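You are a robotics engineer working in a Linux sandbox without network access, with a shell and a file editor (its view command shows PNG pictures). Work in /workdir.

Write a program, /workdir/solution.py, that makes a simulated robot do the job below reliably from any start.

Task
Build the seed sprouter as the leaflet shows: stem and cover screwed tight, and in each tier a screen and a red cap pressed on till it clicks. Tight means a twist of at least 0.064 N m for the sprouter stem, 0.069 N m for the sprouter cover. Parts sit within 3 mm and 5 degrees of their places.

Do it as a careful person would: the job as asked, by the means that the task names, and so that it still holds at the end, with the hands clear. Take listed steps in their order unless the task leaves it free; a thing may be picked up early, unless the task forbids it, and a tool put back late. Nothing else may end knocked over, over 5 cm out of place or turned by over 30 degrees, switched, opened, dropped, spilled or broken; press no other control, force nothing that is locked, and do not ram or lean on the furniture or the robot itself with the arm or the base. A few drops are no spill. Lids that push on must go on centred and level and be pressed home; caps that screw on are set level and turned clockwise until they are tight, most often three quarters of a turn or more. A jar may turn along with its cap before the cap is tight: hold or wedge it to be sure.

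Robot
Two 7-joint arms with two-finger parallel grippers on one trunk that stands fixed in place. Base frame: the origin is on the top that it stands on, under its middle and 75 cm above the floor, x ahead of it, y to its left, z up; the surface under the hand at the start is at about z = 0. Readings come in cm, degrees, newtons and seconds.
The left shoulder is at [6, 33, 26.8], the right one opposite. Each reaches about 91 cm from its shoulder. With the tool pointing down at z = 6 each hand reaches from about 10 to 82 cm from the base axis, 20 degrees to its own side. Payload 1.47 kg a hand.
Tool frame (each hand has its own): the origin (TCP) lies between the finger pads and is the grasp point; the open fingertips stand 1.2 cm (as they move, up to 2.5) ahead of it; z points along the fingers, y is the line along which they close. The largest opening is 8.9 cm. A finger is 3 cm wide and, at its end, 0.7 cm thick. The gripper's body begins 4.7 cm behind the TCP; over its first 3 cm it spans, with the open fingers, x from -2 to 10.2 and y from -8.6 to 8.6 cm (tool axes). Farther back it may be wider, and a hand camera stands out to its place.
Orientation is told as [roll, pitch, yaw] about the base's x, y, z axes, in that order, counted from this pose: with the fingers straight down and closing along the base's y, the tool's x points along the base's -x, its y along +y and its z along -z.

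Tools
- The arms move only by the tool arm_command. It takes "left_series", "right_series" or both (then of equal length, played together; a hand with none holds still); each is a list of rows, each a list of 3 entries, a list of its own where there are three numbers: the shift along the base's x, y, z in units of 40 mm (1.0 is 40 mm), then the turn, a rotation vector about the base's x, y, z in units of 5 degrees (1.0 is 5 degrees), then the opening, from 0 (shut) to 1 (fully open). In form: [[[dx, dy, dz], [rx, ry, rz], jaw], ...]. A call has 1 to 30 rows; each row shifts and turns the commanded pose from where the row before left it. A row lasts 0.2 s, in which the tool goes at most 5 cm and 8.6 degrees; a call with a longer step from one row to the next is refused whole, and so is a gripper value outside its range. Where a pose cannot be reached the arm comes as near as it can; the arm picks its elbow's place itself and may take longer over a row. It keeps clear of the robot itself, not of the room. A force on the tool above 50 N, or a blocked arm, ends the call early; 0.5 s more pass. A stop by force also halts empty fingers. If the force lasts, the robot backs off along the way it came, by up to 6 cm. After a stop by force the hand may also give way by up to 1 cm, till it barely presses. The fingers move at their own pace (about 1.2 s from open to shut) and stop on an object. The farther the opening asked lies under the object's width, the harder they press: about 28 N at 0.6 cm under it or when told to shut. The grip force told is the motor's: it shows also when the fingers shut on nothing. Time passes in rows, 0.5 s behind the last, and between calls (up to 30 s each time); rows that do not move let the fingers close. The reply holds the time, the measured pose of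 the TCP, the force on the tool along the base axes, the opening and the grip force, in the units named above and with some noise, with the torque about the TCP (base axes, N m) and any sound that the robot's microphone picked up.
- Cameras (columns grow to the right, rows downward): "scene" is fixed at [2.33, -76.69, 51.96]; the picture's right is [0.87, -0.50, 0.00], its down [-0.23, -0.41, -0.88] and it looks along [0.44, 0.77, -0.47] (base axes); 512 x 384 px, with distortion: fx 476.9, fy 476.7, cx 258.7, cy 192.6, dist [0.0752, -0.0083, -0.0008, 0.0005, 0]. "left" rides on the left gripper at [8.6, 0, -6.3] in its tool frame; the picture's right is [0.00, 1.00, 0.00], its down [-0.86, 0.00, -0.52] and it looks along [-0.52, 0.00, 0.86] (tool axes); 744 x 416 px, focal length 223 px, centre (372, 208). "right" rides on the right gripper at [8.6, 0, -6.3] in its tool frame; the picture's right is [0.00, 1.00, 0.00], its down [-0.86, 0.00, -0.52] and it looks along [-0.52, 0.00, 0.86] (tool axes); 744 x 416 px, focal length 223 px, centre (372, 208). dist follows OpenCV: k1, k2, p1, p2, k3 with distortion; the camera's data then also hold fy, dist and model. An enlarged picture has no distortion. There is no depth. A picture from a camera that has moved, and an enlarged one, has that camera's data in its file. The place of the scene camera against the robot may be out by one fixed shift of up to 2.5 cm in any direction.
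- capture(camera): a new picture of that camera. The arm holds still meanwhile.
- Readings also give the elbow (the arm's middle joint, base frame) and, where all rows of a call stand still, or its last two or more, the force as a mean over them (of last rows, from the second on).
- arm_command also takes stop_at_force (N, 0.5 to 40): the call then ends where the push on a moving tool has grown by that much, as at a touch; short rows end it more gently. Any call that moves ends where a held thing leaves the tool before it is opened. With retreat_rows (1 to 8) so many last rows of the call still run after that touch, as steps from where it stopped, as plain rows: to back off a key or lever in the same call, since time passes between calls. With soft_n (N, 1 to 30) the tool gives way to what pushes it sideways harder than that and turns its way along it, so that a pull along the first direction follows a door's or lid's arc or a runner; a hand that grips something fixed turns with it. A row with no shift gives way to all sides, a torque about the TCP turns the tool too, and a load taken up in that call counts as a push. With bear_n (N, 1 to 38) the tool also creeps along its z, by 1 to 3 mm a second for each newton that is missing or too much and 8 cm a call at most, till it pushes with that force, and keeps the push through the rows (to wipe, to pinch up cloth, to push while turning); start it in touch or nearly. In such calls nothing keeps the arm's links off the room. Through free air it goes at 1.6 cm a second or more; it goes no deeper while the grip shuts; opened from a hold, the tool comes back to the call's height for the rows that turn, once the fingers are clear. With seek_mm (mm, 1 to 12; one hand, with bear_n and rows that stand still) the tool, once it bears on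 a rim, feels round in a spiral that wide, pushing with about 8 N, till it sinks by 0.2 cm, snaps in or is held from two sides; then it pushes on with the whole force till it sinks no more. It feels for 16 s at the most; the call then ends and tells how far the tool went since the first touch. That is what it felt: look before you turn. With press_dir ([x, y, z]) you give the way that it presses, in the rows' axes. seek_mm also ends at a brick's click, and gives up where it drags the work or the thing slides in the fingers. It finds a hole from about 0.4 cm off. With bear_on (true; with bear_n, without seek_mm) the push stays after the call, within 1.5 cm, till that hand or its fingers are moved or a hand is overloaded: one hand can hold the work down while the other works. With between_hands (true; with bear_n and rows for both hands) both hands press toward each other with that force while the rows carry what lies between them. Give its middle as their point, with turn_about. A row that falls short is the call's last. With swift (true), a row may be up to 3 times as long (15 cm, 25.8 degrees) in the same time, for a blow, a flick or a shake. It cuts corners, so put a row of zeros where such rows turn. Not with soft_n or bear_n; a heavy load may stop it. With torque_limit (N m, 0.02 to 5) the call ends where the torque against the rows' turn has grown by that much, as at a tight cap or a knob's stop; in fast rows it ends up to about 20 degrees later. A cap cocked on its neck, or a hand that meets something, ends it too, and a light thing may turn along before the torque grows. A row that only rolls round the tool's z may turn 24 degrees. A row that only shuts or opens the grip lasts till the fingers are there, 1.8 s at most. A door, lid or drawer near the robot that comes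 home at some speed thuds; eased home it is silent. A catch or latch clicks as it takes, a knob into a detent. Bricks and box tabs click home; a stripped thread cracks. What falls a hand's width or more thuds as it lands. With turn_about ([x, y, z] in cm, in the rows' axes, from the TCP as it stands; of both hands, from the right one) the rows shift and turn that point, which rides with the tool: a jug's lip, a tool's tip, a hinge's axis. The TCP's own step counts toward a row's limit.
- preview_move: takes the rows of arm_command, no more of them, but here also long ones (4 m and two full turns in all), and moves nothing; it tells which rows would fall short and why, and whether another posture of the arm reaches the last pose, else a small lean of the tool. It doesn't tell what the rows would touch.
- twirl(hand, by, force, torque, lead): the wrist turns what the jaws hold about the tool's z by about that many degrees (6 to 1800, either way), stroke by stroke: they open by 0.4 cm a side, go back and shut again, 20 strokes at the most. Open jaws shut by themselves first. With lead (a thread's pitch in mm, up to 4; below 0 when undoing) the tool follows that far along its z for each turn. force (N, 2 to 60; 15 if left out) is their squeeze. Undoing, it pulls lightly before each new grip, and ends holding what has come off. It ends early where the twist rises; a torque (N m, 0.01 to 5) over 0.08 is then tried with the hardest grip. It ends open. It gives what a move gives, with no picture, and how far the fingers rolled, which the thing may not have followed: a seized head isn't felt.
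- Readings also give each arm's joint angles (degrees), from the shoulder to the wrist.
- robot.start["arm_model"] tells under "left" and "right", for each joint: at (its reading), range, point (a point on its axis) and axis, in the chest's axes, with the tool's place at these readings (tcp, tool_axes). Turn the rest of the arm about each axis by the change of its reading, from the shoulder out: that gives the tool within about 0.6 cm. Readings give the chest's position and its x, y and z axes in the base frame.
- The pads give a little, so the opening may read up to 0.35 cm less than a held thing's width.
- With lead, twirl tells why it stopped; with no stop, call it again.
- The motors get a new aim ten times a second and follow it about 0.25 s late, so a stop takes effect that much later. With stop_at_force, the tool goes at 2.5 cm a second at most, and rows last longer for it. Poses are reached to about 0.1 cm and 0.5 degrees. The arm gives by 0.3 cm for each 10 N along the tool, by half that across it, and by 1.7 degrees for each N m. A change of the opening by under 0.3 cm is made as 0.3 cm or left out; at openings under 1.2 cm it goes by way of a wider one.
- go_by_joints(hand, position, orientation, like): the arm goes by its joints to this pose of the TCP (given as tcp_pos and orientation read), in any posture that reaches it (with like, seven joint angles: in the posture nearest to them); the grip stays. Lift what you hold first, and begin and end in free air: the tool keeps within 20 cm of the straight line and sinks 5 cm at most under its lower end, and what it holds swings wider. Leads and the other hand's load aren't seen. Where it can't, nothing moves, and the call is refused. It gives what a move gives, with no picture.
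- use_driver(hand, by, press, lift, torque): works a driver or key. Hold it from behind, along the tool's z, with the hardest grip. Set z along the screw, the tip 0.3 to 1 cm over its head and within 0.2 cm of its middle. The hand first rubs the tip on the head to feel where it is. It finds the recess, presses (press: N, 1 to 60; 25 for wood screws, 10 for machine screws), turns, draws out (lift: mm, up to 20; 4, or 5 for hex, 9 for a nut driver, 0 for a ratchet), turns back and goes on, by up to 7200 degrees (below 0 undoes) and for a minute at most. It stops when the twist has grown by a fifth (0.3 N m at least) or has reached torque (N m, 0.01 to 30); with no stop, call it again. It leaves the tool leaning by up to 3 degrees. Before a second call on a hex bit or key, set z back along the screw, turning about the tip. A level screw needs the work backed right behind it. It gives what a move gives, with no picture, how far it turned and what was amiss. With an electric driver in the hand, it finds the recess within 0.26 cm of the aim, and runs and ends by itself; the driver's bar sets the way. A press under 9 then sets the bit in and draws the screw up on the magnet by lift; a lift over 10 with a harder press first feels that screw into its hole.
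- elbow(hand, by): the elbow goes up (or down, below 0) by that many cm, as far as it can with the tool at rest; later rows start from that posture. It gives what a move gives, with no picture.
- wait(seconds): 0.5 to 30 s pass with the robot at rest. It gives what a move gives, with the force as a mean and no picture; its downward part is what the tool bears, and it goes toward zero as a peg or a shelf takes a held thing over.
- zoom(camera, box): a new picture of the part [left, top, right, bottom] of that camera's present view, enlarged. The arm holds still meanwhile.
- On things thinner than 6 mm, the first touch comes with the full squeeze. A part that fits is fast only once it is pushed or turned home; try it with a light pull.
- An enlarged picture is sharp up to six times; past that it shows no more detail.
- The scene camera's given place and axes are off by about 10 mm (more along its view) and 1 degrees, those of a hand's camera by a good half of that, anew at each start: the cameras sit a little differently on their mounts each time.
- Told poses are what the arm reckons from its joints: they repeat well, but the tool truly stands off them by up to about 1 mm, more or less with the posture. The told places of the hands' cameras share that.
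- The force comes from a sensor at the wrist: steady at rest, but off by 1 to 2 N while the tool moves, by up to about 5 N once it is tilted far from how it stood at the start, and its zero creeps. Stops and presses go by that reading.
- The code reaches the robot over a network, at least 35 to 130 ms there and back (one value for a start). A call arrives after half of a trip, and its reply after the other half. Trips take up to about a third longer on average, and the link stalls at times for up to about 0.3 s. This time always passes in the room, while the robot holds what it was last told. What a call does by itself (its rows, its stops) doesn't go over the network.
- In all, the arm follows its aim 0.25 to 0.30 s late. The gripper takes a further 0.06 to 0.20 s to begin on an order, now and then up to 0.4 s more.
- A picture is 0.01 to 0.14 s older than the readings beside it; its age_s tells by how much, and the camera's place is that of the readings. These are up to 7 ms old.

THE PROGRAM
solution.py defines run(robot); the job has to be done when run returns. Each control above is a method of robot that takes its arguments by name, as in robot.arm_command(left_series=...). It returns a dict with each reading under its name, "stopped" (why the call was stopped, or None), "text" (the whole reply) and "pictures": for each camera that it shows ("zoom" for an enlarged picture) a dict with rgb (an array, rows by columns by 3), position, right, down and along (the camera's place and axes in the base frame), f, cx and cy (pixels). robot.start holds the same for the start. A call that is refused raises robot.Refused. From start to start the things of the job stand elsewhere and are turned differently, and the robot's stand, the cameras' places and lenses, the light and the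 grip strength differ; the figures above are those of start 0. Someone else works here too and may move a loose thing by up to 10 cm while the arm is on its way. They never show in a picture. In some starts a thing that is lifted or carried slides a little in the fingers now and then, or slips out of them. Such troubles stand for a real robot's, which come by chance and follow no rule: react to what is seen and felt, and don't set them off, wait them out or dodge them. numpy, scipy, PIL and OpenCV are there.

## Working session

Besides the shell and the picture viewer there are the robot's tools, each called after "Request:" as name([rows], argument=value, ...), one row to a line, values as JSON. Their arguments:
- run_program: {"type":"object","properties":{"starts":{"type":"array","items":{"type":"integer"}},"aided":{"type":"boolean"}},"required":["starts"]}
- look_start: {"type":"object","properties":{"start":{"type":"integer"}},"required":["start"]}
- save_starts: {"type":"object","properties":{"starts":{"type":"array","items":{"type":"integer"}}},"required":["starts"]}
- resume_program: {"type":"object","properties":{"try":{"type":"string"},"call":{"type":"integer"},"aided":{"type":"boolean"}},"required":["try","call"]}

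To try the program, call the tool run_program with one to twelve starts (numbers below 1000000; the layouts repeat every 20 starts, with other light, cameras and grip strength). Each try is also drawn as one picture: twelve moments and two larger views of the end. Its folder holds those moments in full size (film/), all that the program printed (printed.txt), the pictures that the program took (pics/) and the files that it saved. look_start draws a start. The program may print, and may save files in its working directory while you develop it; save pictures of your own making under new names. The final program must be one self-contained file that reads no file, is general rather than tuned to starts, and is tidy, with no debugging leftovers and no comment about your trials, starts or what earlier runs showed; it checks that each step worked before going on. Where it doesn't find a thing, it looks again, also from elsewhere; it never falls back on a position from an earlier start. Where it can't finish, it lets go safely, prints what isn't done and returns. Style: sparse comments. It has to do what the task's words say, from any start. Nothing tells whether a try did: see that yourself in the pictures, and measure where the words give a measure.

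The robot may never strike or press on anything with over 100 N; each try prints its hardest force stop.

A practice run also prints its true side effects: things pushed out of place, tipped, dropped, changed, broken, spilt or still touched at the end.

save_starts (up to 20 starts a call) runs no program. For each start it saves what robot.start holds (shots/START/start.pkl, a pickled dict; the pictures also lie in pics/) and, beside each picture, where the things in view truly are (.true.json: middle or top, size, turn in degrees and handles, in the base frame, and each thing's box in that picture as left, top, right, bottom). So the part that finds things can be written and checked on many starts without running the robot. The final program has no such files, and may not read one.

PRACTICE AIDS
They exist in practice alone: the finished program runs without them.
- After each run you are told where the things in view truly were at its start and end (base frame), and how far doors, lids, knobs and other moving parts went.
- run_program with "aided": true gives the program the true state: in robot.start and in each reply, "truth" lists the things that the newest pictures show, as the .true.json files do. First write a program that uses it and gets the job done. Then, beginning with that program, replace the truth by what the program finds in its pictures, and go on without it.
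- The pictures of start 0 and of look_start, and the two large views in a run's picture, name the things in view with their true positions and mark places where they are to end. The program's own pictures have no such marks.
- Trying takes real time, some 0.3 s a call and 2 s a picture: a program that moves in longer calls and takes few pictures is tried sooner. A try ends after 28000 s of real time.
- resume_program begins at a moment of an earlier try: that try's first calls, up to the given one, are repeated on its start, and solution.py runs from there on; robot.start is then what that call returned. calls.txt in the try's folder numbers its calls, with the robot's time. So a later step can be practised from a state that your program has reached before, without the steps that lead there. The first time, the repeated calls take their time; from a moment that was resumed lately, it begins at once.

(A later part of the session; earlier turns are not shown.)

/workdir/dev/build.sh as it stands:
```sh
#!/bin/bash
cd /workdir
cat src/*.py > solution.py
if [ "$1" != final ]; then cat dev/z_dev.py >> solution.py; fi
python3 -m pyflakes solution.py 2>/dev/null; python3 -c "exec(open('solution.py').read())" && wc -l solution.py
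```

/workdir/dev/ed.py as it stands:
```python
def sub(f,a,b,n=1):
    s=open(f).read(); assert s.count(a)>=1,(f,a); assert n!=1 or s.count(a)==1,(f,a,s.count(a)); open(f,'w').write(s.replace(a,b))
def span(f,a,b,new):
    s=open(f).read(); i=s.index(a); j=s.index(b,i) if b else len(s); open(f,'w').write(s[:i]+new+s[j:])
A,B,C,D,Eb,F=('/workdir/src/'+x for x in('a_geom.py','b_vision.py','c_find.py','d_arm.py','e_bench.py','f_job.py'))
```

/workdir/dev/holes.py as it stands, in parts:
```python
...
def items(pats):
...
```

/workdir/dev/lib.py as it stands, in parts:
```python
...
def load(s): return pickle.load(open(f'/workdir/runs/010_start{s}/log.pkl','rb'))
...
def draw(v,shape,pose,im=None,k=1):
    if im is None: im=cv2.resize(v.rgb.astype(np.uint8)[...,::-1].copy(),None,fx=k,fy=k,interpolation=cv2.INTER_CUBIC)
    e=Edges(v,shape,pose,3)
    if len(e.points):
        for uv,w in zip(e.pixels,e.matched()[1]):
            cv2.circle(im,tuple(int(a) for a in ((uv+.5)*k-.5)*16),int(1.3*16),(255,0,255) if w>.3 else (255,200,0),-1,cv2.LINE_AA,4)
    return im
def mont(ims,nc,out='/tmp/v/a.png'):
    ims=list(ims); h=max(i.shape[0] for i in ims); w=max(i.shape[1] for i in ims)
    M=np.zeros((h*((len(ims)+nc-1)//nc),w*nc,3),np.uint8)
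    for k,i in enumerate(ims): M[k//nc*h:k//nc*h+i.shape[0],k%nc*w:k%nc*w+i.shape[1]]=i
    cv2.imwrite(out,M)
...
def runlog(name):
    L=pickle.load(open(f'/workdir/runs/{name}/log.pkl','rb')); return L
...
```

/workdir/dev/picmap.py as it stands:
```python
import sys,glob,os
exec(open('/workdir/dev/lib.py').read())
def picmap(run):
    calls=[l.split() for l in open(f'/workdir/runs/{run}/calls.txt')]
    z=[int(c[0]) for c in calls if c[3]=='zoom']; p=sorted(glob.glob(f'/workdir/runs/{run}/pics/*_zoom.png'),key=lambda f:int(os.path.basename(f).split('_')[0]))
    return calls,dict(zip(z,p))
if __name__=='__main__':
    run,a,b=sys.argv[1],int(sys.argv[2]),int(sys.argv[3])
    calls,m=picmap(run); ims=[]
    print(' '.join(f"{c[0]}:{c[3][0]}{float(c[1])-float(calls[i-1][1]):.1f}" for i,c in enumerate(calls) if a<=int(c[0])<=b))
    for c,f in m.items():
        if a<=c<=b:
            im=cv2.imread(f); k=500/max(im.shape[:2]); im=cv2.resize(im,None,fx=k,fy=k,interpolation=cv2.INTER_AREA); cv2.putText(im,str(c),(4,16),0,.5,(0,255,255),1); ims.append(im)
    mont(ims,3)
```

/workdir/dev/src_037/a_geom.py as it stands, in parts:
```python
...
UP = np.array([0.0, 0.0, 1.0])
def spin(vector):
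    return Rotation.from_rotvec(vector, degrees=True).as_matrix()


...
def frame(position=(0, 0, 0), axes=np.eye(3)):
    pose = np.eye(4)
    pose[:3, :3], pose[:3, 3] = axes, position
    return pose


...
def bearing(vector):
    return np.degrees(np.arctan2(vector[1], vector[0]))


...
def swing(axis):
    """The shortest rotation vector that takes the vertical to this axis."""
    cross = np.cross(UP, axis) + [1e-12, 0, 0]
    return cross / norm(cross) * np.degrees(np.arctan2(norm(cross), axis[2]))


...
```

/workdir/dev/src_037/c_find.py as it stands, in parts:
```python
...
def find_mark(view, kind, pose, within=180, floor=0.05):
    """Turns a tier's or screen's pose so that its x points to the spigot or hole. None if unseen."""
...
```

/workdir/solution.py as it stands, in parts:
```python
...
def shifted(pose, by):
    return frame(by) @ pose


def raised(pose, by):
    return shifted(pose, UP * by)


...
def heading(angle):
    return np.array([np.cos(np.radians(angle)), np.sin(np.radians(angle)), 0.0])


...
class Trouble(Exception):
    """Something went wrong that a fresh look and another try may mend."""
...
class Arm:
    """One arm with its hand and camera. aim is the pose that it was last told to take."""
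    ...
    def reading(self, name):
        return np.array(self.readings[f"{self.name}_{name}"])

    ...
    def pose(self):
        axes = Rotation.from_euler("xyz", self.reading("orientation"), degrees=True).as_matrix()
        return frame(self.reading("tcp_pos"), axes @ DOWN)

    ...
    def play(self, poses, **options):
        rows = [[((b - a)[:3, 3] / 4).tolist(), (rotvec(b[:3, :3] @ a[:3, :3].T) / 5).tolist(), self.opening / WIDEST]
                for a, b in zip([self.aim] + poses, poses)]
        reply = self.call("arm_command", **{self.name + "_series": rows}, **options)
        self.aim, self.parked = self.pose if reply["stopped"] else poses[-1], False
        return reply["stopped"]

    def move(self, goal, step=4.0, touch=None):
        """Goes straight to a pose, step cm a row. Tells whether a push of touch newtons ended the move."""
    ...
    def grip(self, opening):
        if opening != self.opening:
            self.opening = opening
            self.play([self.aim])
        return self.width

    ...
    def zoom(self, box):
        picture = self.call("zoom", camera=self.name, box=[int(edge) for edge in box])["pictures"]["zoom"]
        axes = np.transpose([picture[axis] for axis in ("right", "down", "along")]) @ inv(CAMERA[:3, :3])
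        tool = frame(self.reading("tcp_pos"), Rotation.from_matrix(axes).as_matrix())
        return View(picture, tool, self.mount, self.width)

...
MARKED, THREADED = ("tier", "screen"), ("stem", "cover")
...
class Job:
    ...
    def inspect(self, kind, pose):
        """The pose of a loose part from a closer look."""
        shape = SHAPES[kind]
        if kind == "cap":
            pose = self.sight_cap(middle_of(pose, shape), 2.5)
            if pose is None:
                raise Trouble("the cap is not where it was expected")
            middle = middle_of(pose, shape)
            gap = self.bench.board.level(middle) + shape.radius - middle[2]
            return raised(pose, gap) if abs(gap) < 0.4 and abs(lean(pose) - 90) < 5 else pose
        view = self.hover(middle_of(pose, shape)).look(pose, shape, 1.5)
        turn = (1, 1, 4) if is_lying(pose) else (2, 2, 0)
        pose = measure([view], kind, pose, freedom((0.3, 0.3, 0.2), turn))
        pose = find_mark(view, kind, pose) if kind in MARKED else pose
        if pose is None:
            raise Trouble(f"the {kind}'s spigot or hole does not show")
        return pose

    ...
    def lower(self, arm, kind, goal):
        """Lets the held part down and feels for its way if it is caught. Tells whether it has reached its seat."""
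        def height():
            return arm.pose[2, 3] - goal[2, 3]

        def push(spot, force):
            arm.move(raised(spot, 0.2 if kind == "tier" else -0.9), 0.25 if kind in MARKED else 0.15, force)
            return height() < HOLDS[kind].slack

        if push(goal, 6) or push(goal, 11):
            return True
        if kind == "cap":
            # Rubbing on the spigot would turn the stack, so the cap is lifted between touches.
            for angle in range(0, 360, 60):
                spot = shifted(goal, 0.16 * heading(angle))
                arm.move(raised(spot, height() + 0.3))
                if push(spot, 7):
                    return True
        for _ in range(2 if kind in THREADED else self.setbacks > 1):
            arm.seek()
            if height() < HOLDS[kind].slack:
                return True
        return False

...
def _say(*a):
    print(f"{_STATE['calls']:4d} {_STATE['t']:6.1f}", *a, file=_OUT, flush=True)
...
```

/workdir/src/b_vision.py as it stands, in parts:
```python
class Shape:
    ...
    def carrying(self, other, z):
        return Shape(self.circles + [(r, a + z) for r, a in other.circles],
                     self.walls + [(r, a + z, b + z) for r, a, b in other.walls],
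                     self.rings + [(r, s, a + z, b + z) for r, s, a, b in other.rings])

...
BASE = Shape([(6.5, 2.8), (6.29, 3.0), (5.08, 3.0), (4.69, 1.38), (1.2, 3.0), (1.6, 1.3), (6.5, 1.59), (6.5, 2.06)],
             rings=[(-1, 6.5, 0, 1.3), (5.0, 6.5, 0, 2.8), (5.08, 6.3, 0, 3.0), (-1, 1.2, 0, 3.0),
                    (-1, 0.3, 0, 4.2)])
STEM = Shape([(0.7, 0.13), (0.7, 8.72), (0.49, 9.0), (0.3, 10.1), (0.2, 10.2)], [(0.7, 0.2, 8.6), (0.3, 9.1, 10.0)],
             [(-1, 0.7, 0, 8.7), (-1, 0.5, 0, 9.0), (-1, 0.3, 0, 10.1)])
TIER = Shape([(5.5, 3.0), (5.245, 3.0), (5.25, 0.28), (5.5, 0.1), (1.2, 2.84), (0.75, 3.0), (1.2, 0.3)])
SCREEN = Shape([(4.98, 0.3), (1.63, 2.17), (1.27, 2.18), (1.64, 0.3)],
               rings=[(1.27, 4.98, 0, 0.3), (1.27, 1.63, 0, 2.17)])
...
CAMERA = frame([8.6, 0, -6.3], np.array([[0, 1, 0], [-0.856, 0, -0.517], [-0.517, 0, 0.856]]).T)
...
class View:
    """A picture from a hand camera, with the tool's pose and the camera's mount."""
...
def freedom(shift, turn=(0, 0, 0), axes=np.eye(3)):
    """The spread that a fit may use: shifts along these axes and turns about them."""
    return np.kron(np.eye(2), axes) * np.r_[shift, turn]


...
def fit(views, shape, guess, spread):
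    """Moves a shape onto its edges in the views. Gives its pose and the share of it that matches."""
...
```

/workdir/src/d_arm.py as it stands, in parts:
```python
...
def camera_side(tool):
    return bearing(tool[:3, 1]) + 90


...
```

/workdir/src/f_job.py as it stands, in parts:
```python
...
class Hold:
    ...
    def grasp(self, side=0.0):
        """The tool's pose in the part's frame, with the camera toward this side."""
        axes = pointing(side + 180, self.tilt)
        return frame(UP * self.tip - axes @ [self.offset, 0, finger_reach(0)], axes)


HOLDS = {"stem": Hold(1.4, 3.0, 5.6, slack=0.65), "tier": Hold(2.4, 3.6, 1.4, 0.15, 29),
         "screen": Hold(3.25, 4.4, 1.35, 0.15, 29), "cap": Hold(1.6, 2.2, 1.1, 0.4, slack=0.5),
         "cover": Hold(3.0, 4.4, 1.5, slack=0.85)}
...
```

View /tmp/v/a.png

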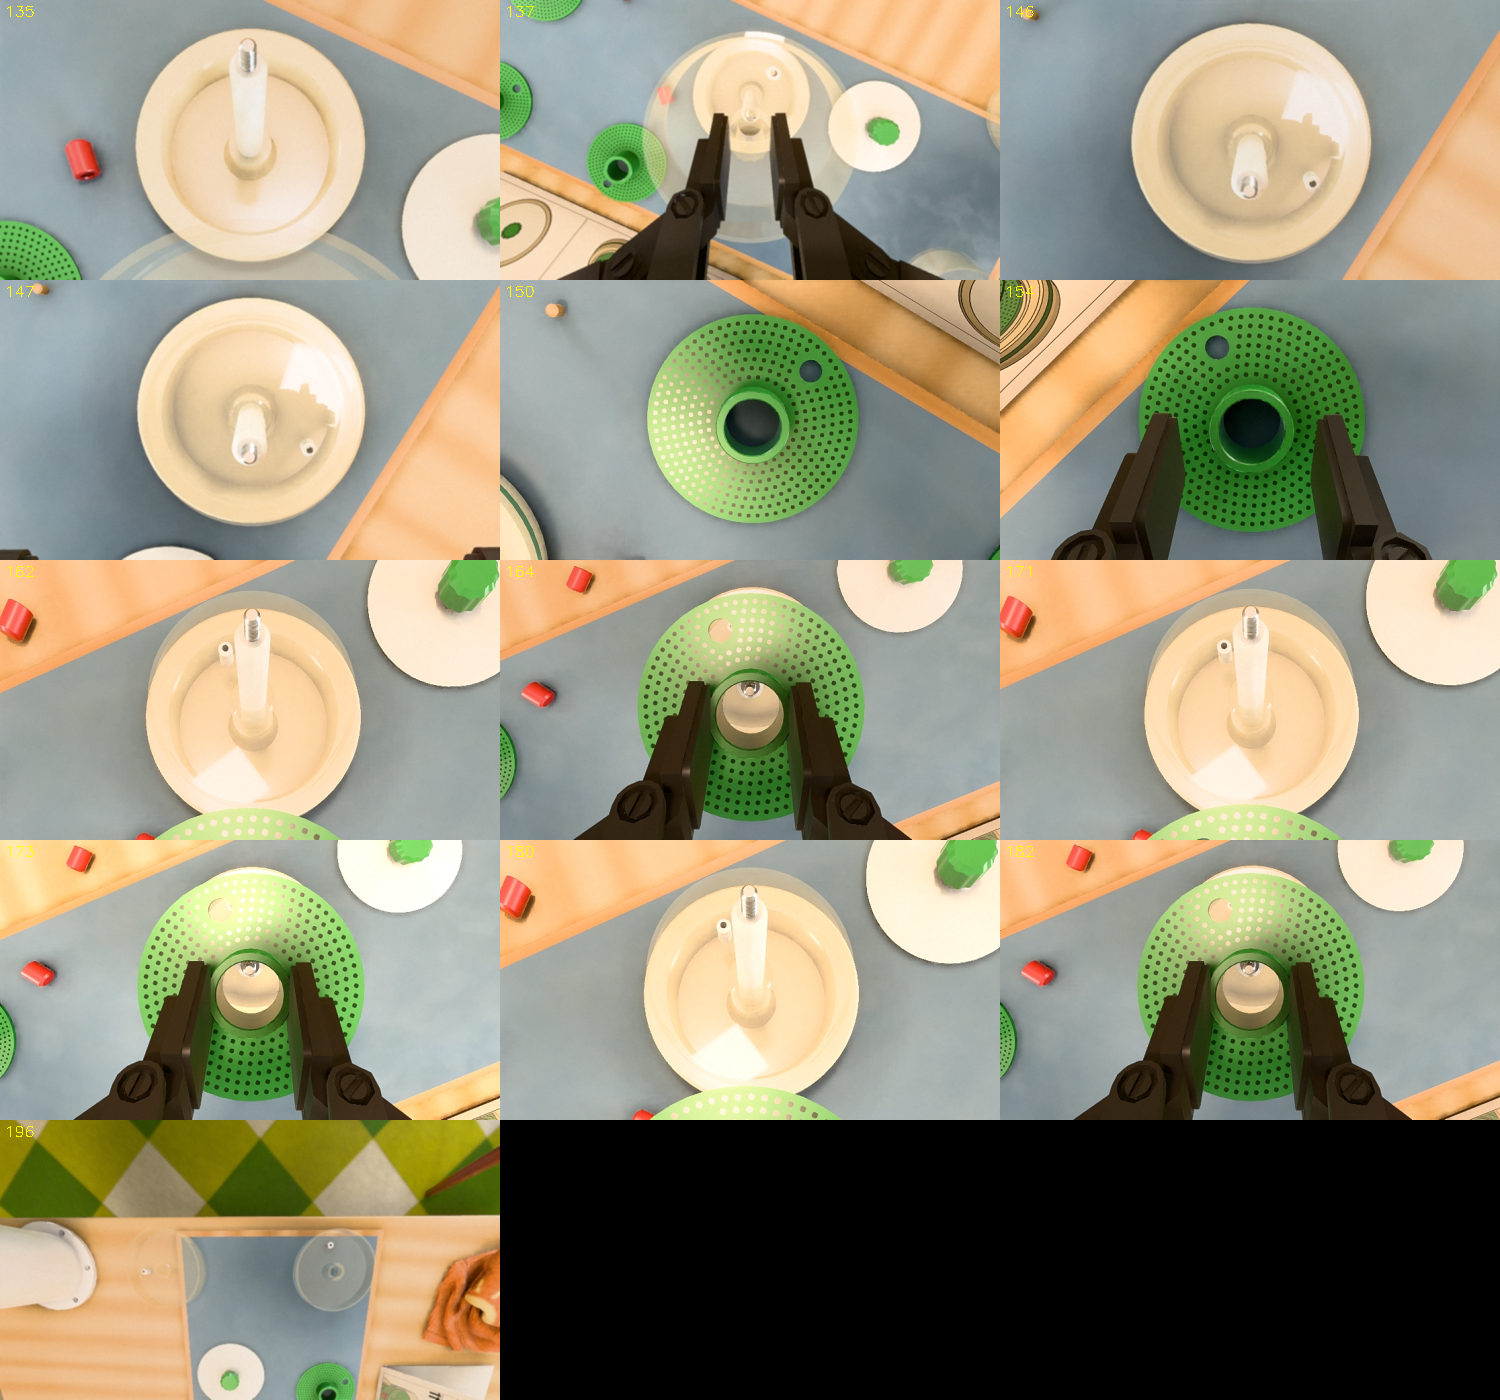

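```bash
cd /workdir && cat >> dev/picmap.py <<'E'
import json
def rawview(f,mount,w):
    p=json.load(open(f[:-4]+'.json')); p['rgb']=cv2.imread(f)[...,::-1].copy()
    R=Rotation.from_matrix(np.transpose([p[a] for a in('right','down','along')])@inv(CAMERA[:3,:3])).as_matrix()
    return View(p,frame(np.array(p['position'])-R@CAMERA[:3,3],R),mount,w)
E
cat > /tmp/t1.py <<'E'
__name__='x'
exec(open('/workdir/dev/picmap.py').read())
exec(''.join(open(f).read() for f in sorted(glob.glob('/workdir/src/[d-f]_*.py'))))
L=runlog('041_start103'); M={h:[v for v in L['views'] if v['arm']==h][-1]['mount'] for h in('left','right')}
calls,m=picmap('037_start103')
stack=BASE.carrying(STEM,3).carrying(TIER,3)
ims=[]
for a,b in ((162,164),(171,173),(180,182)):
    v=rawview(m[a],M['right'],3.25)
    p,mt=fit([v],stack,frame([35.2,-.1,.9]),freedom((.4,.4,.25),(.3,.3,0))); print('stack',p[:3,3],mt,swing(p[:3,2]))
    t=find_mark(v,'tier',frame(p[:3,3]+3*UP,spin(UP*180)),15); print(' facing',bearing(t[:3,0]))
    v=rawview(m[b],M['right'],3.25)
    side=camera_side(v.tool)-180
    guess=v.tool@inv(HOLDS['screen'].grasp(side))
    for sp,tu in((.4,5),(.8,10)):
        p,mt=fit([v],SCREEN,guess,freedom((sp,.1,sp),(1.5,tu,1.5),v.tool[:3,:3])); print('  hand',(inv(guess)@p)[:3,3],'tool',(p-guess)[:3,3]@v.tool[:3,:3],round(mt,2),swing(p[:3,2]),swing(p[:3,2])@v.tool[:3,:3])
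    q=find_mark(v,'screen',p,25); print('  mark',bearing(q[:3,0]))
    ims.append(draw(v,SCREEN,p))
mont(ims,2)
E
python3 /tmp/t1.py; grep -n "in_hand screen" -B4 -A8 runs/041_start103/dev.txt | head -20 | cut -c1-200
```

```text
stack [35.276  0.054  0.916] 0.5285148135885758 [-0.067  0.045  0.   ]
 facing -178.3496122913801
  hand [-0.353  0.128 -0.465] tool [-0.553  0.023  0.225] 0.84 [-1.61  -3.204  0.   ] [ 0.176 -3.58   0.095]
  hand [-0.353  0.128 -0.466] tool [-0.553  0.023  0.225] 0.84 [-1.608 -3.207  0.   ] [ 0.174 -3.582  0.094]
  mark 179.22596211167388
stack [35.285  0.037  0.906] 0.5395353585788631 [-0.064  0.048  0.   ]
 facing -178.41342145281905
  hand [-0.353  0.129 -0.463] tool [-0.552  0.021  0.223] 0.85 [-1.587 -3.049  0.   ] [ 0.221 -3.428  0.12 ]
  hand [-0.353  0.129 -0.463] tool [-0.553  0.021  0.223] 0.85 [-1.587 -3.05   0.   ] [ 0.221 -3.429  0.12 ]
  mark 179.59356316153082
stack [35.274  0.044  0.894] 0.5401557584927045 [-0.076  0.025  0.   ]
 facing -178.38859811199302
  hand [-0.349  0.131 -0.462] tool [-0.55   0.019  0.223] 0.83 [-1.935 -3.137  0.   ] [ 0.457 -3.648  0.26 ]
  hand [-0.35   0.131 -0.462] tool [-0.55   0.019  0.223] 0.83 [-1.936 -3.138  0.   ] [ 0.457 -3.65   0.261]
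  mark 179.2228286531539
160- 152  328.3   r arm_c 3 {'stop_at_force': 7} [46.37 -6.   19.05] [  0.   29.1 -28. ] F [-0.8  0.2 -0.3] w 3.16
161- 153  328.3 FIT 14 sight_stack stack v [30] m 0.52 d [ 0.15  0.01 -0.03] turn 0.1 
162- 153  328.3   -> find_mark tier v 30 dir 182.7
163- 154  334.2   r arm_c 7 {'stop_at_force': 7} [36.35 -0.6  19.01] [  0.1  29.  -27. ] F [-0.6 -0.2 -0.3] w 3.13
164: 155  334.2 FIT 15 in_hand screen v [31] m 0.84 d [0.   0.02 0.01] turn 0.6 
165- 155  334.2   -> find_mark screen v 31 dir 179.3
166- 156  335.5   r arm_c 2  [36.41 -0.53 19.06] [  0.3  28.5 -23.6] F [-0.6 -0.3 -0.4] w 3.13
167- 157  342.2   r arm_c 30 {'stop_at_force': 6} [36.33 -0.53 11.51] [  0.3  28.5 -23.6] F [-0.7 -0.2 -0.2] w 3.13
168- 158  346.4   r arm_c 21 {'stop_at_force': 6} [36.44 -0.51  7.66] [  0.4  28.5 -23.6] F [-0.7 -0.3  0.5] w 3.13 >> TOUCH18
169- 159  347.7   r arm_c 1  [36.44 -0.51  7.66] [  0.4  28.5 -23.6] F [-0.7 -0.2  0. ] w 4.4
170- 160  349.4   r arm_c 5  [36.35 -0.56 10.63] [  0.4  28.5 -23.6] F [-0.6 -0.1 -0.1] w 4.4
171- 160  349.4 == on_stack screen right
172- 161  351.3   r arm_c 6  [36.39 -0.57 22.97] [  0.4  28.5 -23.6] F [-0.4  0.1 -0.3] w 4.4
--
321- 287  622.9   r arm_c 3 {'stop_at_force': 7} [ 42.19 -10.7   19.1 ] [  0.2  29.1 -56.2] F [-0.5 -0.4 -0.3] w 3.24
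322- 288  622.9 FIT 36 sight_stack stack v [55] m 0.54 d [ 0.14  0.08 -0.07] turn 0.1 
323- 288  622.9   -> find_mark tier v 55 dir 178.5
324- 289  628.9   r arm_c 7 {'stop_at_force': 7} [35.95 -1.04 19.03] [  0.2  29.1 -56.2] F [-0.5 -0.3 -0.4] w 3.24
325: 290  628.9 FIT 37 in_hand screen v [56] m 0.85 d [ 0.03  0.02 -0.11] turn 0.0 
326- 290  628.9   -> find_mark screen v 56 dir 178.9
```

View /tmp/v/a.png

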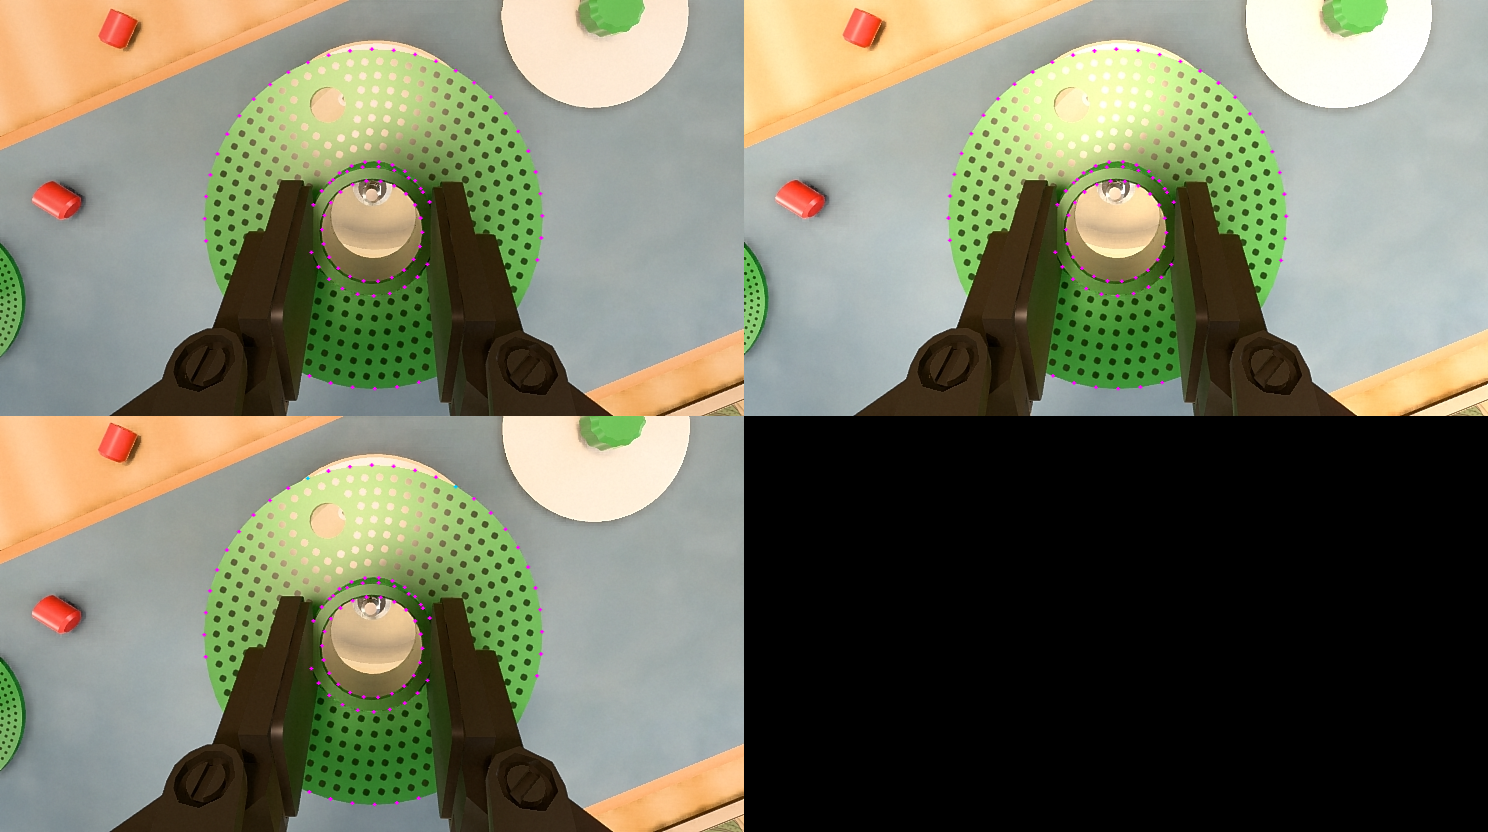

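```bash
cd /workdir && dev/build.sh && cat >> solution.py <<'E'

def run(robot):
    job = Job.__new__(Job)
    readings = dict(robot.start)
    arm = Arm.__new__(Arm)
    arm.robot, arm.name, arm.side, arm.readings = robot, 'right', -1, readings
    arm.aim, arm.opening, arm.mount, arm.fastened, arm.out_of_reach, arm.parked = arm.pose, 0, CAMERA, False, [], False
    print(arm.pose[:3,3], arm.reading('orientation'), arm.reading('contact_force'), arm.reading('torque'))
    r = robot.capture(camera='right'); r = robot.capture(camera='scene'); print([ (t['name'], t['centre'], t['tilt']) for t in r['truth'] if abs(t['centre'][0]-35)<2 and abs(t['centre'][1])<2])
    robot.zoom(camera='scene', box=[150,120,330,300])
    robot.zoom(camera='left', box=[150,6,594,254])
    top = raised(arm.pose, 0.6)
    for dx, dy in [(0,0),(.1,0),(-.1,0),(0,.1),(0,-.1),(.2,0),(-.2,0),(0,.2),(0,-.2),(.35,0),(-.35,0),(0,.35),(0,-.35)]:
        s = shifted(top, [dx, dy, 0])
        arm.move(s)
        z = arm.reading('contact_force'); zt = arm.reading('torque')
        arm.move(raised(s, -2.2), 0.15, 5)
        print(dx, dy, (arm.pose - top)[:3, 3], arm.reading('contact_force') - z, arm.reading('torque') - zt)
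        arm.move(s, 0.6)
E
```

```text
1650 solution.py
```

Request:
resume_program(try="037_start103", call=167, aided=true)

```text
start 103: the program ran to its end; ended at 416 s after 43 calls; force stops 0; side effects: sp screen1 is still touched; picture: runs/042_start103/film.png
truly, at the start (base frame, cm): sprouter tier middle [49.0, 8.7, 2.4], turned 98.0 degrees; seed screen middle [49.6, -10.4, 2.0], turned 71.0 degrees; sprouter tier middle [47.7, 32.3, 2.4], turned -170.0 degrees; seed screen middle [49.5, -28.9, 2.0], turned -131.0 degrees; seed screen middle [33.0, -28.5, 2.0], turned -90.0 degrees; sprouter stem middle [49.5, 0.0, 6.0], turned -90.0 degrees; siphon cap middle [30.3, -18.9, 1.7], turned 124.0 degrees; siphon cap middle [21.9, -11.7, 0.8], turned -49.0 degrees; siphon cap middle [39.6, -9.4, 1.7], turned 134.0 degrees; sprouter cover middle [32.5, 15.5, 2.5], turned -90.0 degrees; sprouter leaflet middle [67.5, -4.0, 13.3], turned -90.0 degrees; sprouter work board middle [40.0, 0.0, 1.1], turned -90.0 degrees; sprouter base middle [35.0, 0.0, 3.0], turned -90.0 degrees; orange t-shirt middle [73.6, 29.3, 3.2], its own corners (two of the hem, then the upper outer ends) [[75.0, 21.1, 0.2], [73.2, 27.9, 0.2], [83.9, 33.9, 0.1], [66.1, 23.6, 0.1]], the middle of its top edge [76.1, 37.0, 0.6], 19% lying open
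truly, at the end (base frame, cm): sprouter tier middle [35.1, 0.0, 5.4], turned -89.0 degrees; seed screen middle [35.2, -0.3, 8.6], turned -88.0 degrees; sprouter tier middle [47.7, 32.3, 2.4], turned -170.0 degrees; seed screen middle [49.5, -28.9, 2.0], turned -131.0 degrees; sprouter tier middle [23.8, 32.6, 2.2], turned -87.0 degrees; seed screen middle [33.0, -28.5, 2.0], turned -90.0 degrees; sprouter stem middle [35.1, 0.1, 9.0], turned -131.0 degrees; siphon cap middle [30.2, -18.8, 1.7], turned 125.0 degrees; siphon cap middle [21.9, -11.7, 0.8], turned -49.0 degrees; siphon cap middle [39.6, -9.3, 1.7], turned 133.0 degrees; sprouter cover middle [32.5, 15.5, 2.5], turned -90.0 degrees; sprouter base middle [35.1, 0.1, 3.0], turned -90.0 degrees; sprouter work board middle [40.0, 0.0, 1.1], turned -90.0 degrees; sprouter leaflet middle [67.5, -4.0, 13.3], turned -90.0 degrees; herb stand work board middle [40.0, -12.5, -23.7], turned 0.0 degrees
[36.46 -0.36 10.74] [  0.2  32.7 -20.6] [-0.8 -0.5  0.5] [ 0.04 -0.09 -0.09]
[('sprouter tier', [35.1, 0.0, 5.4], 0), ('seed screen', [35.3, 0.1, 8.0], 0), ('sprouter stem', [35.1, 0.1, 9.0], 0), ('sprouter base', [35.1, 0.1, 3.0], 0)]
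0 0 [-0.03  0.01 -0.59] [0.2 0.1 1.1] [-0.04 -0.01  0.04]
0.1 0 [ 0.08 -0.03 -0.62] [ 0.  -0.1  0.6] [-0.01  0.01  0.01]
-0.1 0 [-0.2  -0.04 -2.24] [0.1 0.  0.5] [ 0.   -0.01  0.02]
0 0.1 [-0.06  0.06 -0.61] [-0.2 -0.2  0.6] [-0.01  0.    0.01]
0 -0.1 [-0.07 -0.15 -2.2 ] [ 0.  -0.3  0.2] [ 0.04 -0.02 -0.04]
0.2 0 [ 0.16  0.   -0.59] [-0.1 -0.1  0.9] [-0.01  0.02  0.01]
-0.2 0 [-0.29 -0.03 -2.29] [-0.1  0.   0.3] [-0.02 -0.04 -0.01]
0 0.2 [-0.05  0.15 -0.59] [ 0.  -0.1  0.6] [-0.01 -0.01 -0.01]
0 -0.2 [-0.03 -0.23 -0.6 ] [ 0.2 -0.3  0.6] [ 0.02  0.03 -0.02]
0.35 0 [ 0.29 -0.02 -0.59] [-0.2 -0.1  0.7] [ 0.01 -0.01 -0.02]
-0.35 0 [-0.38 -0.02 -0.59] [-0.4  0.2  0.8] [-0.06 -0.03  0.  ]
0 0.35 [ 0.01  0.34 -0.59] [0.  0.2 0.9] [-0.06  0.02  0.  ]
0 -0.35 [-0.06 -0.39 -0.62] [-0.3 -0.1  0.6] [-0.01  0.    0.02]
```

```bash
cd /workdir && cat > dev/pushes.py <<'E'
import glob,re,sys,collections
C=collections.Counter()
for d in sys.argv[1:]:
    try: t=open(d+'/dev.txt').read().split('\n')
    except: continue
    kind=None
    for i,l in enumerate(t):
        m=re.search(r'== add (\w+)',l)
        if m: kind=m[1]
        if 'in_hand' in l and 'FIT' in l: C[kind,'n']+=1
        if "'stop_at_force': 11" in l: C[kind,'second']+=1; print(d[5:],kind,'second',l[:130])
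        if "seek_mm" in l: C[kind,'seek']+=1;  print(d[5:],kind,'seek',l[:230])
print(sorted(C.items()))
E
python3 dev/pushes.py runs/03[456]* runs/041*; grep -n "not home" -B30 runs/041_start103/dev.txt | head; python3 - <<'E'
t=open('/workdir/runs/041_start103/dev.txt').read().split('\n')
i=[k for k,l in enumerate(t) if 'take_hold' in l][0]
print('\n'.join(l[:190] for l in t[i-32:i+26]))
E
```

```text
034_start59 cap second  197  429.4   r arm_c 13 {'stop_at_force': 11} [31.93 -0.04  9.19] [-0.1  0.   1.5] F [-0.1  0.2 -0.2] w 1.61 >> TOUCH5
034_start59 cap second  430  925.2   l arm_c 15 {'stop_at_force': 11} [32.09 -0.34 15.24] [ 1.   0.  -1.1] F [ 0.3 -0.2  1.1] w 1.56 >> TOUCH6
034_start60 cap second  216  459.7   l arm_c 14 {'stop_at_force': 11} [31.95 -0.02  8.47] [ 0.  -1.5  1.1] F [-0.7  0.7  1.2] w 1.55 >> TOUCH10
034_start60 cap second  322  686.5   l arm_c 14 {'stop_at_force': 11} [31.77  0.05 11.35] [ 0.5 -0.4 -0.6] F [0.4 0.3 2.3] w 1.55 >> TOUCH11
034_start60 cap second  445  946.6   l arm_c 15 {'stop_at_force': 11} [31.97 -0.41 15.35] [-0.4 -0.8  1.4] F [-0.2 -0.2  1.7] w 1.55 >> TOUCH6
034_start61 cap second  222  457.8   l arm_c 14 {'stop_at_force': 11} [32.12 -0.09  8.45] [ 0.5 -0.7  2.2] F [-0.4  0.4  1.3] w 1.6 >> TOUCH11
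035_start61 cap second  199  433.0   l arm_c 14 {'stop_at_force': 11} [31.96 -0.17  8.42] [-0.2 -0.7  1.4] F [ 0.  -0.1  0.6] w 1.6 >> TOUCH11
035_start62 cap second  326  679.2   l arm_c 14 {'stop_at_force': 11} [31.97  0.06 11.45] [-0.3 -0.5 -0.8] F [0.1 0.4 1.1] w 1.55 >> TOUCH11
035_start63 cover second  494 1048.8   r arm_c 15 {'stop_at_force': 11} [35.12 -0.15 17.55] [ -0.1   0.  138.2] F [-0.2 -1.4  1.5] w 2.92 >> TOUCH9
036_start64 stem second   54  108.4   r arm_c 15 {'stop_at_force': 11} [29.74  0.13 13.21] [  0.   -0.6 144.2] F [-0.3 -0.2  0.8] w 1.41 >> TOUCH6
036_start64 stem seek   55  113.6   r arm_c 6 {'bear_n': 8, 'seek_mm': 3} [29.96 -0.03 12.3 ] [  0.   -0.7 144. ] F [0.1 0.9 0.3] w 1.41 T [-0.06 -0.01  0.  ] >> the right tool went since the first touch: [0.23, -0.13, -0.92] | stopped in row 6 (right 
036_start64 screen second  149  326.9   r arm_c 16 {'stop_at_force': 11} [30.89 -0.67  7.78] [  0.1  29.  -37.6] F [-1.1 -1.2  0.1] w 3.28 >> TOUCH14
036_start64 screen second  257  562.8   r arm_c 16 {'stop_at_force': 11} [30.61 -1.01 10.74] [  0.   29.  -59.9] F [-1.3 -0.7 -0.2] w 3.13 >> TOUCH15
036_start64 screen second  353  769.6   r arm_c 16 {'stop_at_force': 11} [30.76 -0.76 13.78] [  0.4  29.4 -44.6] F [-1.6 -1.   0. ] w 3.28 >> TOUCH15
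036_start66 cap second  418  893.2   l arm_c 14 {'stop_at_force': 11} [31.85 -0.15 14.37] [-0.5 -0.6  0.7] F [-1.3 -0.4  1.3] w 1.6 >> TOUCH11
036_start67 cover second  480 1012.0   l arm_c 15 {'stop_at_force': 11} [35.18 -0.13 17.56] [  -0.2    0.  -138.4] F [-0.4  0.7  0.5] w 2.92 >> TOUCH8
036_start68 cover second  424  895.2   l arm_c 16 {'stop_at_force': 11} [30.25 -0.02 18.1 ] [  -0.1   -0.1 -144.1] F [-1.7  0.1  1.2] w 3.0 >> TOUCH6
036_start68 cover seek  425  898.7   l arm_c 6 {'bear_n': 8, 'seek_mm': 3} [30.09 -0.05 17.53] [  -0.2   -0.3 -144.1] F [-1.6 -0.1  1.7] w 3.0 T [ 0.   -0.23 -0.01] >> the left tool went since the first touch: [-0.17, 0.02, -0.57] | stopped in row 6 (le
036_start69 cover second  471 1013.4   l arm_c 15 {'stop_at_force': 11} [35.21 -0.19 18.15] [  -0.4    0.3 -138.5] F [0.1 0.1 0.3] w 2.92 >> TOUCH6
036_start69 cover seek  472 1019.3   l arm_c 6 {'bear_n': 8, 'seek_mm': 3} [35.09 -0.09 17.58] [  -0.4    0.5 -138.7] F [-0.5  0.   1.2] w 2.92 T [ 0.03 -0.02  0.02] >> the left tool went since the first touch: [-0.11, 0.1, -0.58] | stopped in row 6 (le
036_start73 tier second  115  246.7   l arm_c 30 {'stop_at_force': 11} [36.16  0.85  8.62] [-0.1 28.8 40.6] F [-0.4 -0.1 -1.1] w 2.4
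036_start73 tier second  116  248.3   l arm_c 5 {'stop_at_force': 11} [36.16  0.83  7.62] [-0.1 28.8 40.6] F [-0.7 -0.3 -1.2] w 2.4
036_start73 cap second  186  396.4   l arm_c 14 {'stop_at_force': 11} [31.96 -0.15  8.35] [ 0.  -0.2  1.5] F [-0.2  0.2  1.2] w 1.6 >> TOUCH10
036_start73 cap second  311  673.5   l arm_c 14 {'stop_at_force': 11} [31.9  -0.09 11.4 ] [ 0.1 -1.5 -0.4] F [-0.8  0.8  2. ] w 1.56 >> TOUCH11
036_start73 cap second  432  929.4   l arm_c 14 {'stop_at_force': 11} [32.04 -0.22 15.05] [0.7 0.3 1.7] F [-0.3  0.1  0.4] w 1.6 >> TOUCH6
041_start101 cap second  450  967.5   l arm_c 13 {'stop_at_force': 11} [32.04 -0.2  14.43] [ 0.8 -0.6  1.2] F [-0.2  0.7  1.3] w 1.6 >> TOUCH10
041_start101 cover second  484 1029.4   l arm_c 15 {'stop_at_force': 11} [35.21 -0.04 17.58] [  -0.6    0.1 -138.9] F [-1.7  2.6  0.2] w 3.01 >> TOUCH8
041_start115 stem second   53  105.7   l arm_c 15 {'stop_at_force': 11} [35.09  0.05 12.33] [   0.1    0.  -138.6] F [0.6 0.5 0.2] w 1.41 >> TOUCH10
041_start116 stem second   53  107.5   l arm_c 15 {'stop_at_force': 11} [35.12 -0.   12.35] [   0.3    0.6 -138.9] F [0.2 0.3 0.6] w 1.39 >> TOUCH11
041_start116 cap second  445  976.8   l arm_c 14 {'stop_at_force': 11} [31.93 -0.34 14.56] [ 0.2 -3.   0.4] F [0.1 0.3 1.6] w 1.6 >> TOUCH11
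[(('cap', 'n'), 66), (('cap', 'second'), 14), (('cover', 'n'), 19), (('cover', 'second'), 5), (('cover', 'seek'), 2), (('screen', 'n'), 65), (('screen', 'second'), 3), (('stem', 'n'), 22), (('stem', 'second'), 3), (('stem', 'seek'), 1), (('tier', 'n'), 65), (('tier', 'second'), 2)]
 206  457.8   l arm_c 2  [49.92  1.4  12.  ] [ -0.2 -45.  -89.7] F [-0.4  0.1  0.3] w 2.4
 207  459.3   l arm_c 1  [49.92  1.39 12.  ] [ -0.2 -45.1 -89.8] F [-0.3  0.1  0.3] w 1.59
 208  460.6   r arm_c 1  [50.03 -2.69 10.02] [  0.3 -45.   89.9] F [-0.8  0.   0.1] w 2.73
 209  462.3   r arm_c 5  [50.   -6.91 14.33] [  0.3 -45.   89.9] F [-0.6  0.2  0.3] w 2.73
 210  463.8   r arm_c 4  [ 49.97 -16.92  18.32] [  0.3 -45.   89.9] F [-0.9  0.2 -0.2] w 2.73
 210  463.8 == insert left
 211  465.0   r arm_c 3  [ 49.97 -16.88  22.88] [  0.3 -45.   89.9] F [-0.6  0.2  0.1] w 2.73
 212  467.1   r go_by 0  [ 24.95 -55.03  34.99] [ 0.  0. 90.] F [-0.5 -0.1  0. ] w 2.73 q [-48. -36.  -1. 129.  -0.  87.  41.]
 213  468.9   l arm_c 6  [49.82  1.38 23.06] [ -0.2 -45.1 -89.7] F [-0.2 -0.2  0.2] w 1.59
 214  474.0   l go_by 0  [31.98 -0.11 23.02] [-0.1 -0.1  2.7] F [-0.3  0.   0.1] w 1.59 q [  54.   -9.   -2.  127.   -0.   62. -125.]
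 215  479.4   l arm_c 7 {'stop_at_force': 7} [31.94 -0.08 11.6 ] [-0.1 -0.1  2.7] F [-0.3 -0.1  0.5] w 1.59
 216  479.4 FIT 22 sight_stack stack v [41] m 0.56 d [-0.12 -0.07 -0.07] turn 0.3 
 216  479.4   -> find_mark tier v 41 dir 182.6
 217  479.4 FIT 23 in_hand cap v [42] m 0.77 d [ 0.03 -0.   -0.18] turn 0.7 
 218  481.1   l arm_c 2  [31.79 -0.12 11.74] [ 0.1 -0.8  2.7] F [-0.3  0.   0. ] w 1.59
 219  486.8   l arm_c 30 {'stop_at_force': 6} [31.83 -0.2   8.45] [ 0.1 -0.8  2.7] F [-0.1  0.   1. ] w 1.59 >> TOUCH26
 219  486.8 == click_cap left
 220  489.1   l arm_c 12 {'stop_at_force': 20} [31.84 -0.25  8.43] [ 0.1 -0.8  2.7] F [-0.1  0.1  1.4] w 1.59 >> TOUCH8
 221  490.2   l arm_c 1  [31.81 -0.22  8.41] [ 0.1 -0.8  2.7] F [-0.2 -0.2  0. ] w 2.16
 222  491.9   l arm_c 5  [31.77 -0.2  10.2 ] [ 0.  -0.8  2.7] F [-0.3  0.2  0.3] w 2.16
 223  493.2   l arm_c 1  [31.77 -0.2  10.19] [ 0.  -0.8  2.7] F [-0.3  0.1  0.3] w 0.0
 224  496.1   l arm_c 15 {'stop_at_force': 5} [31.8  -0.23  9.12] [ 0.1 -0.8  2.7] F [-0.1  0.3  1.3] w 0.0 >> TOUCH11
 225  497.8   l arm_c 5  [31.82 -0.27  9.08] [ 0.  -0.8  2.7] F [-2.1  3.5 12.2] w 0.0
 226  499.4   l arm_c 5  [31.83 -0.29  8.96] [-0.2 -0.8  2.7] F [-4.2  5.7 20.8] w 0.0 >> heard: snap
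 227  500.7   l arm_c 3  [31.79 -0.15  9.07] [ 0.  -0.8  2.7] F [-0.2  0.1  0.3] w 0.0
 228  502.4   l arm_c 5  [31.82 -0.15 12.14] [ 0.  -0.8  2.7] F [0.  0.1 0.1] w 0.0
 228  502.4 == on_stack cap left
 229  504.3   l arm_c 6  [31.74 -0.15 23.04] [ 0.  -0.8  2.7] F [-0.1 -0.1  0. ] w 0.0
 230  506.9   l go_by 0  [30.54  1.3  23.02] [ -0.1  22.  120.1] F [ 0.  -0.5  0.7] w 0.0 q [ 12. -35.  37. 149.  37.  43. -36.]
 231  508.9   l arm_c 1  [30.49  1.25 23.05] [ -0.1  22.  120.1] F [ 0.  -0.2  0.1] w 8.88
 232  508.9 FIT 24 sight_stack stack v [43] m 0.54 d [ 0.02 -0.03  0.05] turn 0.2 
 233  508.9 FIT 25 on_stack cap v [44] m 0.89 d [ 0.03 -0.03  0.24] turn 0.3 
 233  508.9 == take_hold cap
 234  512.2   l go_by 0  [31.95 -0.27 23.05] [0.  0.  2.6] F [-0.4 -0.1  0.4] w 8.88 q [  57.   -9.   -4.  126.   -1.   63. -125.]
 235  514.0   l arm_c 1  [31.9  -0.21 23.07] [0.  0.  2.7] F [-0.1  0.2  0.4] w 2.19
 236  519.6   l arm_c 7 {'stop_at_force': 7} [31.92 -0.24 11.37] [0.  0.  2.7] F [-0.2 -0.1  0.4] w 2.19
 237  522.7   l arm_c 12 {'stop_at_force': 7} [31.95 -0.25  8.38] [0.  0.  2.7] F [-0.4  0.2  0.4] w 2.19
 238  524.2   l arm_c 1  [31.95 -0.26  8.39] [0.  0.  2.7] F [-0.2 -0.3  0.4] w 1.59
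 239  525.5   l arm_c 3  [31.87 -0.09  8.39] [-0.1  0.   2.7] F [ 0.1 -0.6  0.4] w 1.59
 239  525.5 == click_cap left
 240  526.5   l arm_c 1  [31.91 -0.02  8.38] [-0.1  0.   2.7] F [-0.3  0.1  0.3] w 2.16
 241  528.2   l arm_c 5  [31.9  -0.03 11.38] [-0.1  0.   2.7] F [-0.3  0.   0.3] w 2.19
 241  528.2 == on_stack cap left
 242  530.1   l arm_c 6  [31.87 -0.03 23.12] [-0.1  0.   2.7] F [-0.4  0.1  0. ] w 2.16
 243  532.7   l go_by 0  [30.54  1.43 22.99] [ -0.1  22.  120. ] F [-0.2 -0.1  0.3] w 2.16 q [ 12. -35.  37. 149.  38.  43. -37.]
 244  534.7   l arm_c 1  [30.53  1.45 22.96] [ -0.1  22.  120. ] F [-0.4 -0.1  0.2] w 8.88
 245  534.7 FIT 26 sight_stack stack v [45] m 0.53 d [-0.02  0.03  0.01] turn 0.1 
 246  534.7 FIT 27 on_stack cap v [46] m 0.90 d [ 0.02 -0.08  0.16] turn 0.3 
 246  534.7 == add tier
 247  537.4   l go_by 0  [31.11 32.43 22.95] [  0.2  -0.1 179.9] F [-0.1  0.   0.4] w 8.88 q [-34. -52.  27. 153.  22.  77. -21.]
 248  537.4 FIT 28 inspect tier v [47] m 0.49 d [0.01 0.01 0.15] turn 0.5 
 248  537.4   -> find_mark tier v 47 dir 183.0
 248  537.4 == pick left tier
 249  540.7   l go_by 0  [23.9  33.8  22.99] [-8.2 25.8 64.1] F [0.  0.2 0.4] w 8.88 q [  -9.  -54.  -18.  158.   10.   87. -134.]
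 250  542.4   l arm_c 1  [23.91 33.81 23.  ] [-8.2 25.8 64.1] F [-0.2  0.   0.3] w 3.59
 251  549.5   l arm_c 9 {'stop_at_force': 7} [23.91 33.85  7.39] [-8.2 25.8 64.1] F [-0.2  0.1  0.2] w 3.59
 252  549.5 FIT 29 pick tier v [48] m 0.47 d [0.06 0.05 0.05] turn 0.2 
 253  550.9   l arm_c 2  [23.97 33.94  7.5 ] [-8.8 25.8 63.9] F [-0.2  0.   0.4] w 3.59
```

```bash
cd /workdir && python3 - <<'E'
exec(open('dev/ed.py').read())
span(F,'''        if kind == "cap":
            # Rubbing''','''        for _ in range(2 if kind in THREADED''','''        # Rubbing would turn the stack, so the part is lifted between touches.
        for angle in range(0, 360, 60):
            if kind == "cap" or kind in MARKED and height() > 2:
                spot = shifted(goal, 0.16 * heading(angle))
                arm.move(raised(spot, height() + 0.3))
                if push(spot, 7):
                    return True
''')
E
cat > dev/z_torture.py <<'E'


# ---- random drops ----
_T = dict(left=0, rng=None, n=0, stats=[])
_rise = Arm.rise
def _irise(self):
    if self.load and self.width > 0.7 and self.aim[2, 3] < 15 and _T['left'] and _T['rng'].random() < CHANCE:
        _T['left'] -= 1; _T['n'] += 1
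        h = min(_T['rng'].uniform(4, 10), 22 - self.aim[2, 3])
        _say('INJECT', self.load[0], round(h, 1), self.aim[:3, 3])
        self.move(raised(self.aim, h), 2.5)
        self.opening = self.width + 1.0
        side = _T['rng'].normal(size=3) * [0.5, 0.5, 0]
        try:
            self.play([shifted(self.aim, (side + UP) * k) for k in (1, 2, 3, 4)])
        finally:
            self.grip(0)
        raise Trouble("injected slip")
    _rise(self)
Arm.rise = _irise
_add = Job.add
_print = print
def print(*a):
    if 'injected' not in str(a[0]): _print(_T.get('kind'), *a)
def _iadd(self, kind):
    if _T['rng'] is None: _T['rng'] = np.random.default_rng(int(abs(self.bench.base[0, 3]) * 1e6))
    if len(self.bench.stack) >= STOP_AFTER: raise Trouble("test ends")
    _T['left'] = DROPS[kind]; _T['kind'] = f'{len(self.bench.stack)}{kind}'
    global TRIES
    TRIES = 6 + DROPS[kind]
    try: _add(self, kind)
    finally: _T['left'] = 0; _T['kind'] = f"drops {_T['n']}"
Job.add = _iadd
E
dev/build.sh && cat dev/z_torture.py >> solution.py && echo "CHANCE, STOP_AFTER, DROPS = 0.7, 11, dict(stem=2, tier=1, screen=1, cap=3, cover=2)" >> solution.py && python3 -c "exec(open('solution.py').read())"
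```

```text
1650 solution.py
```

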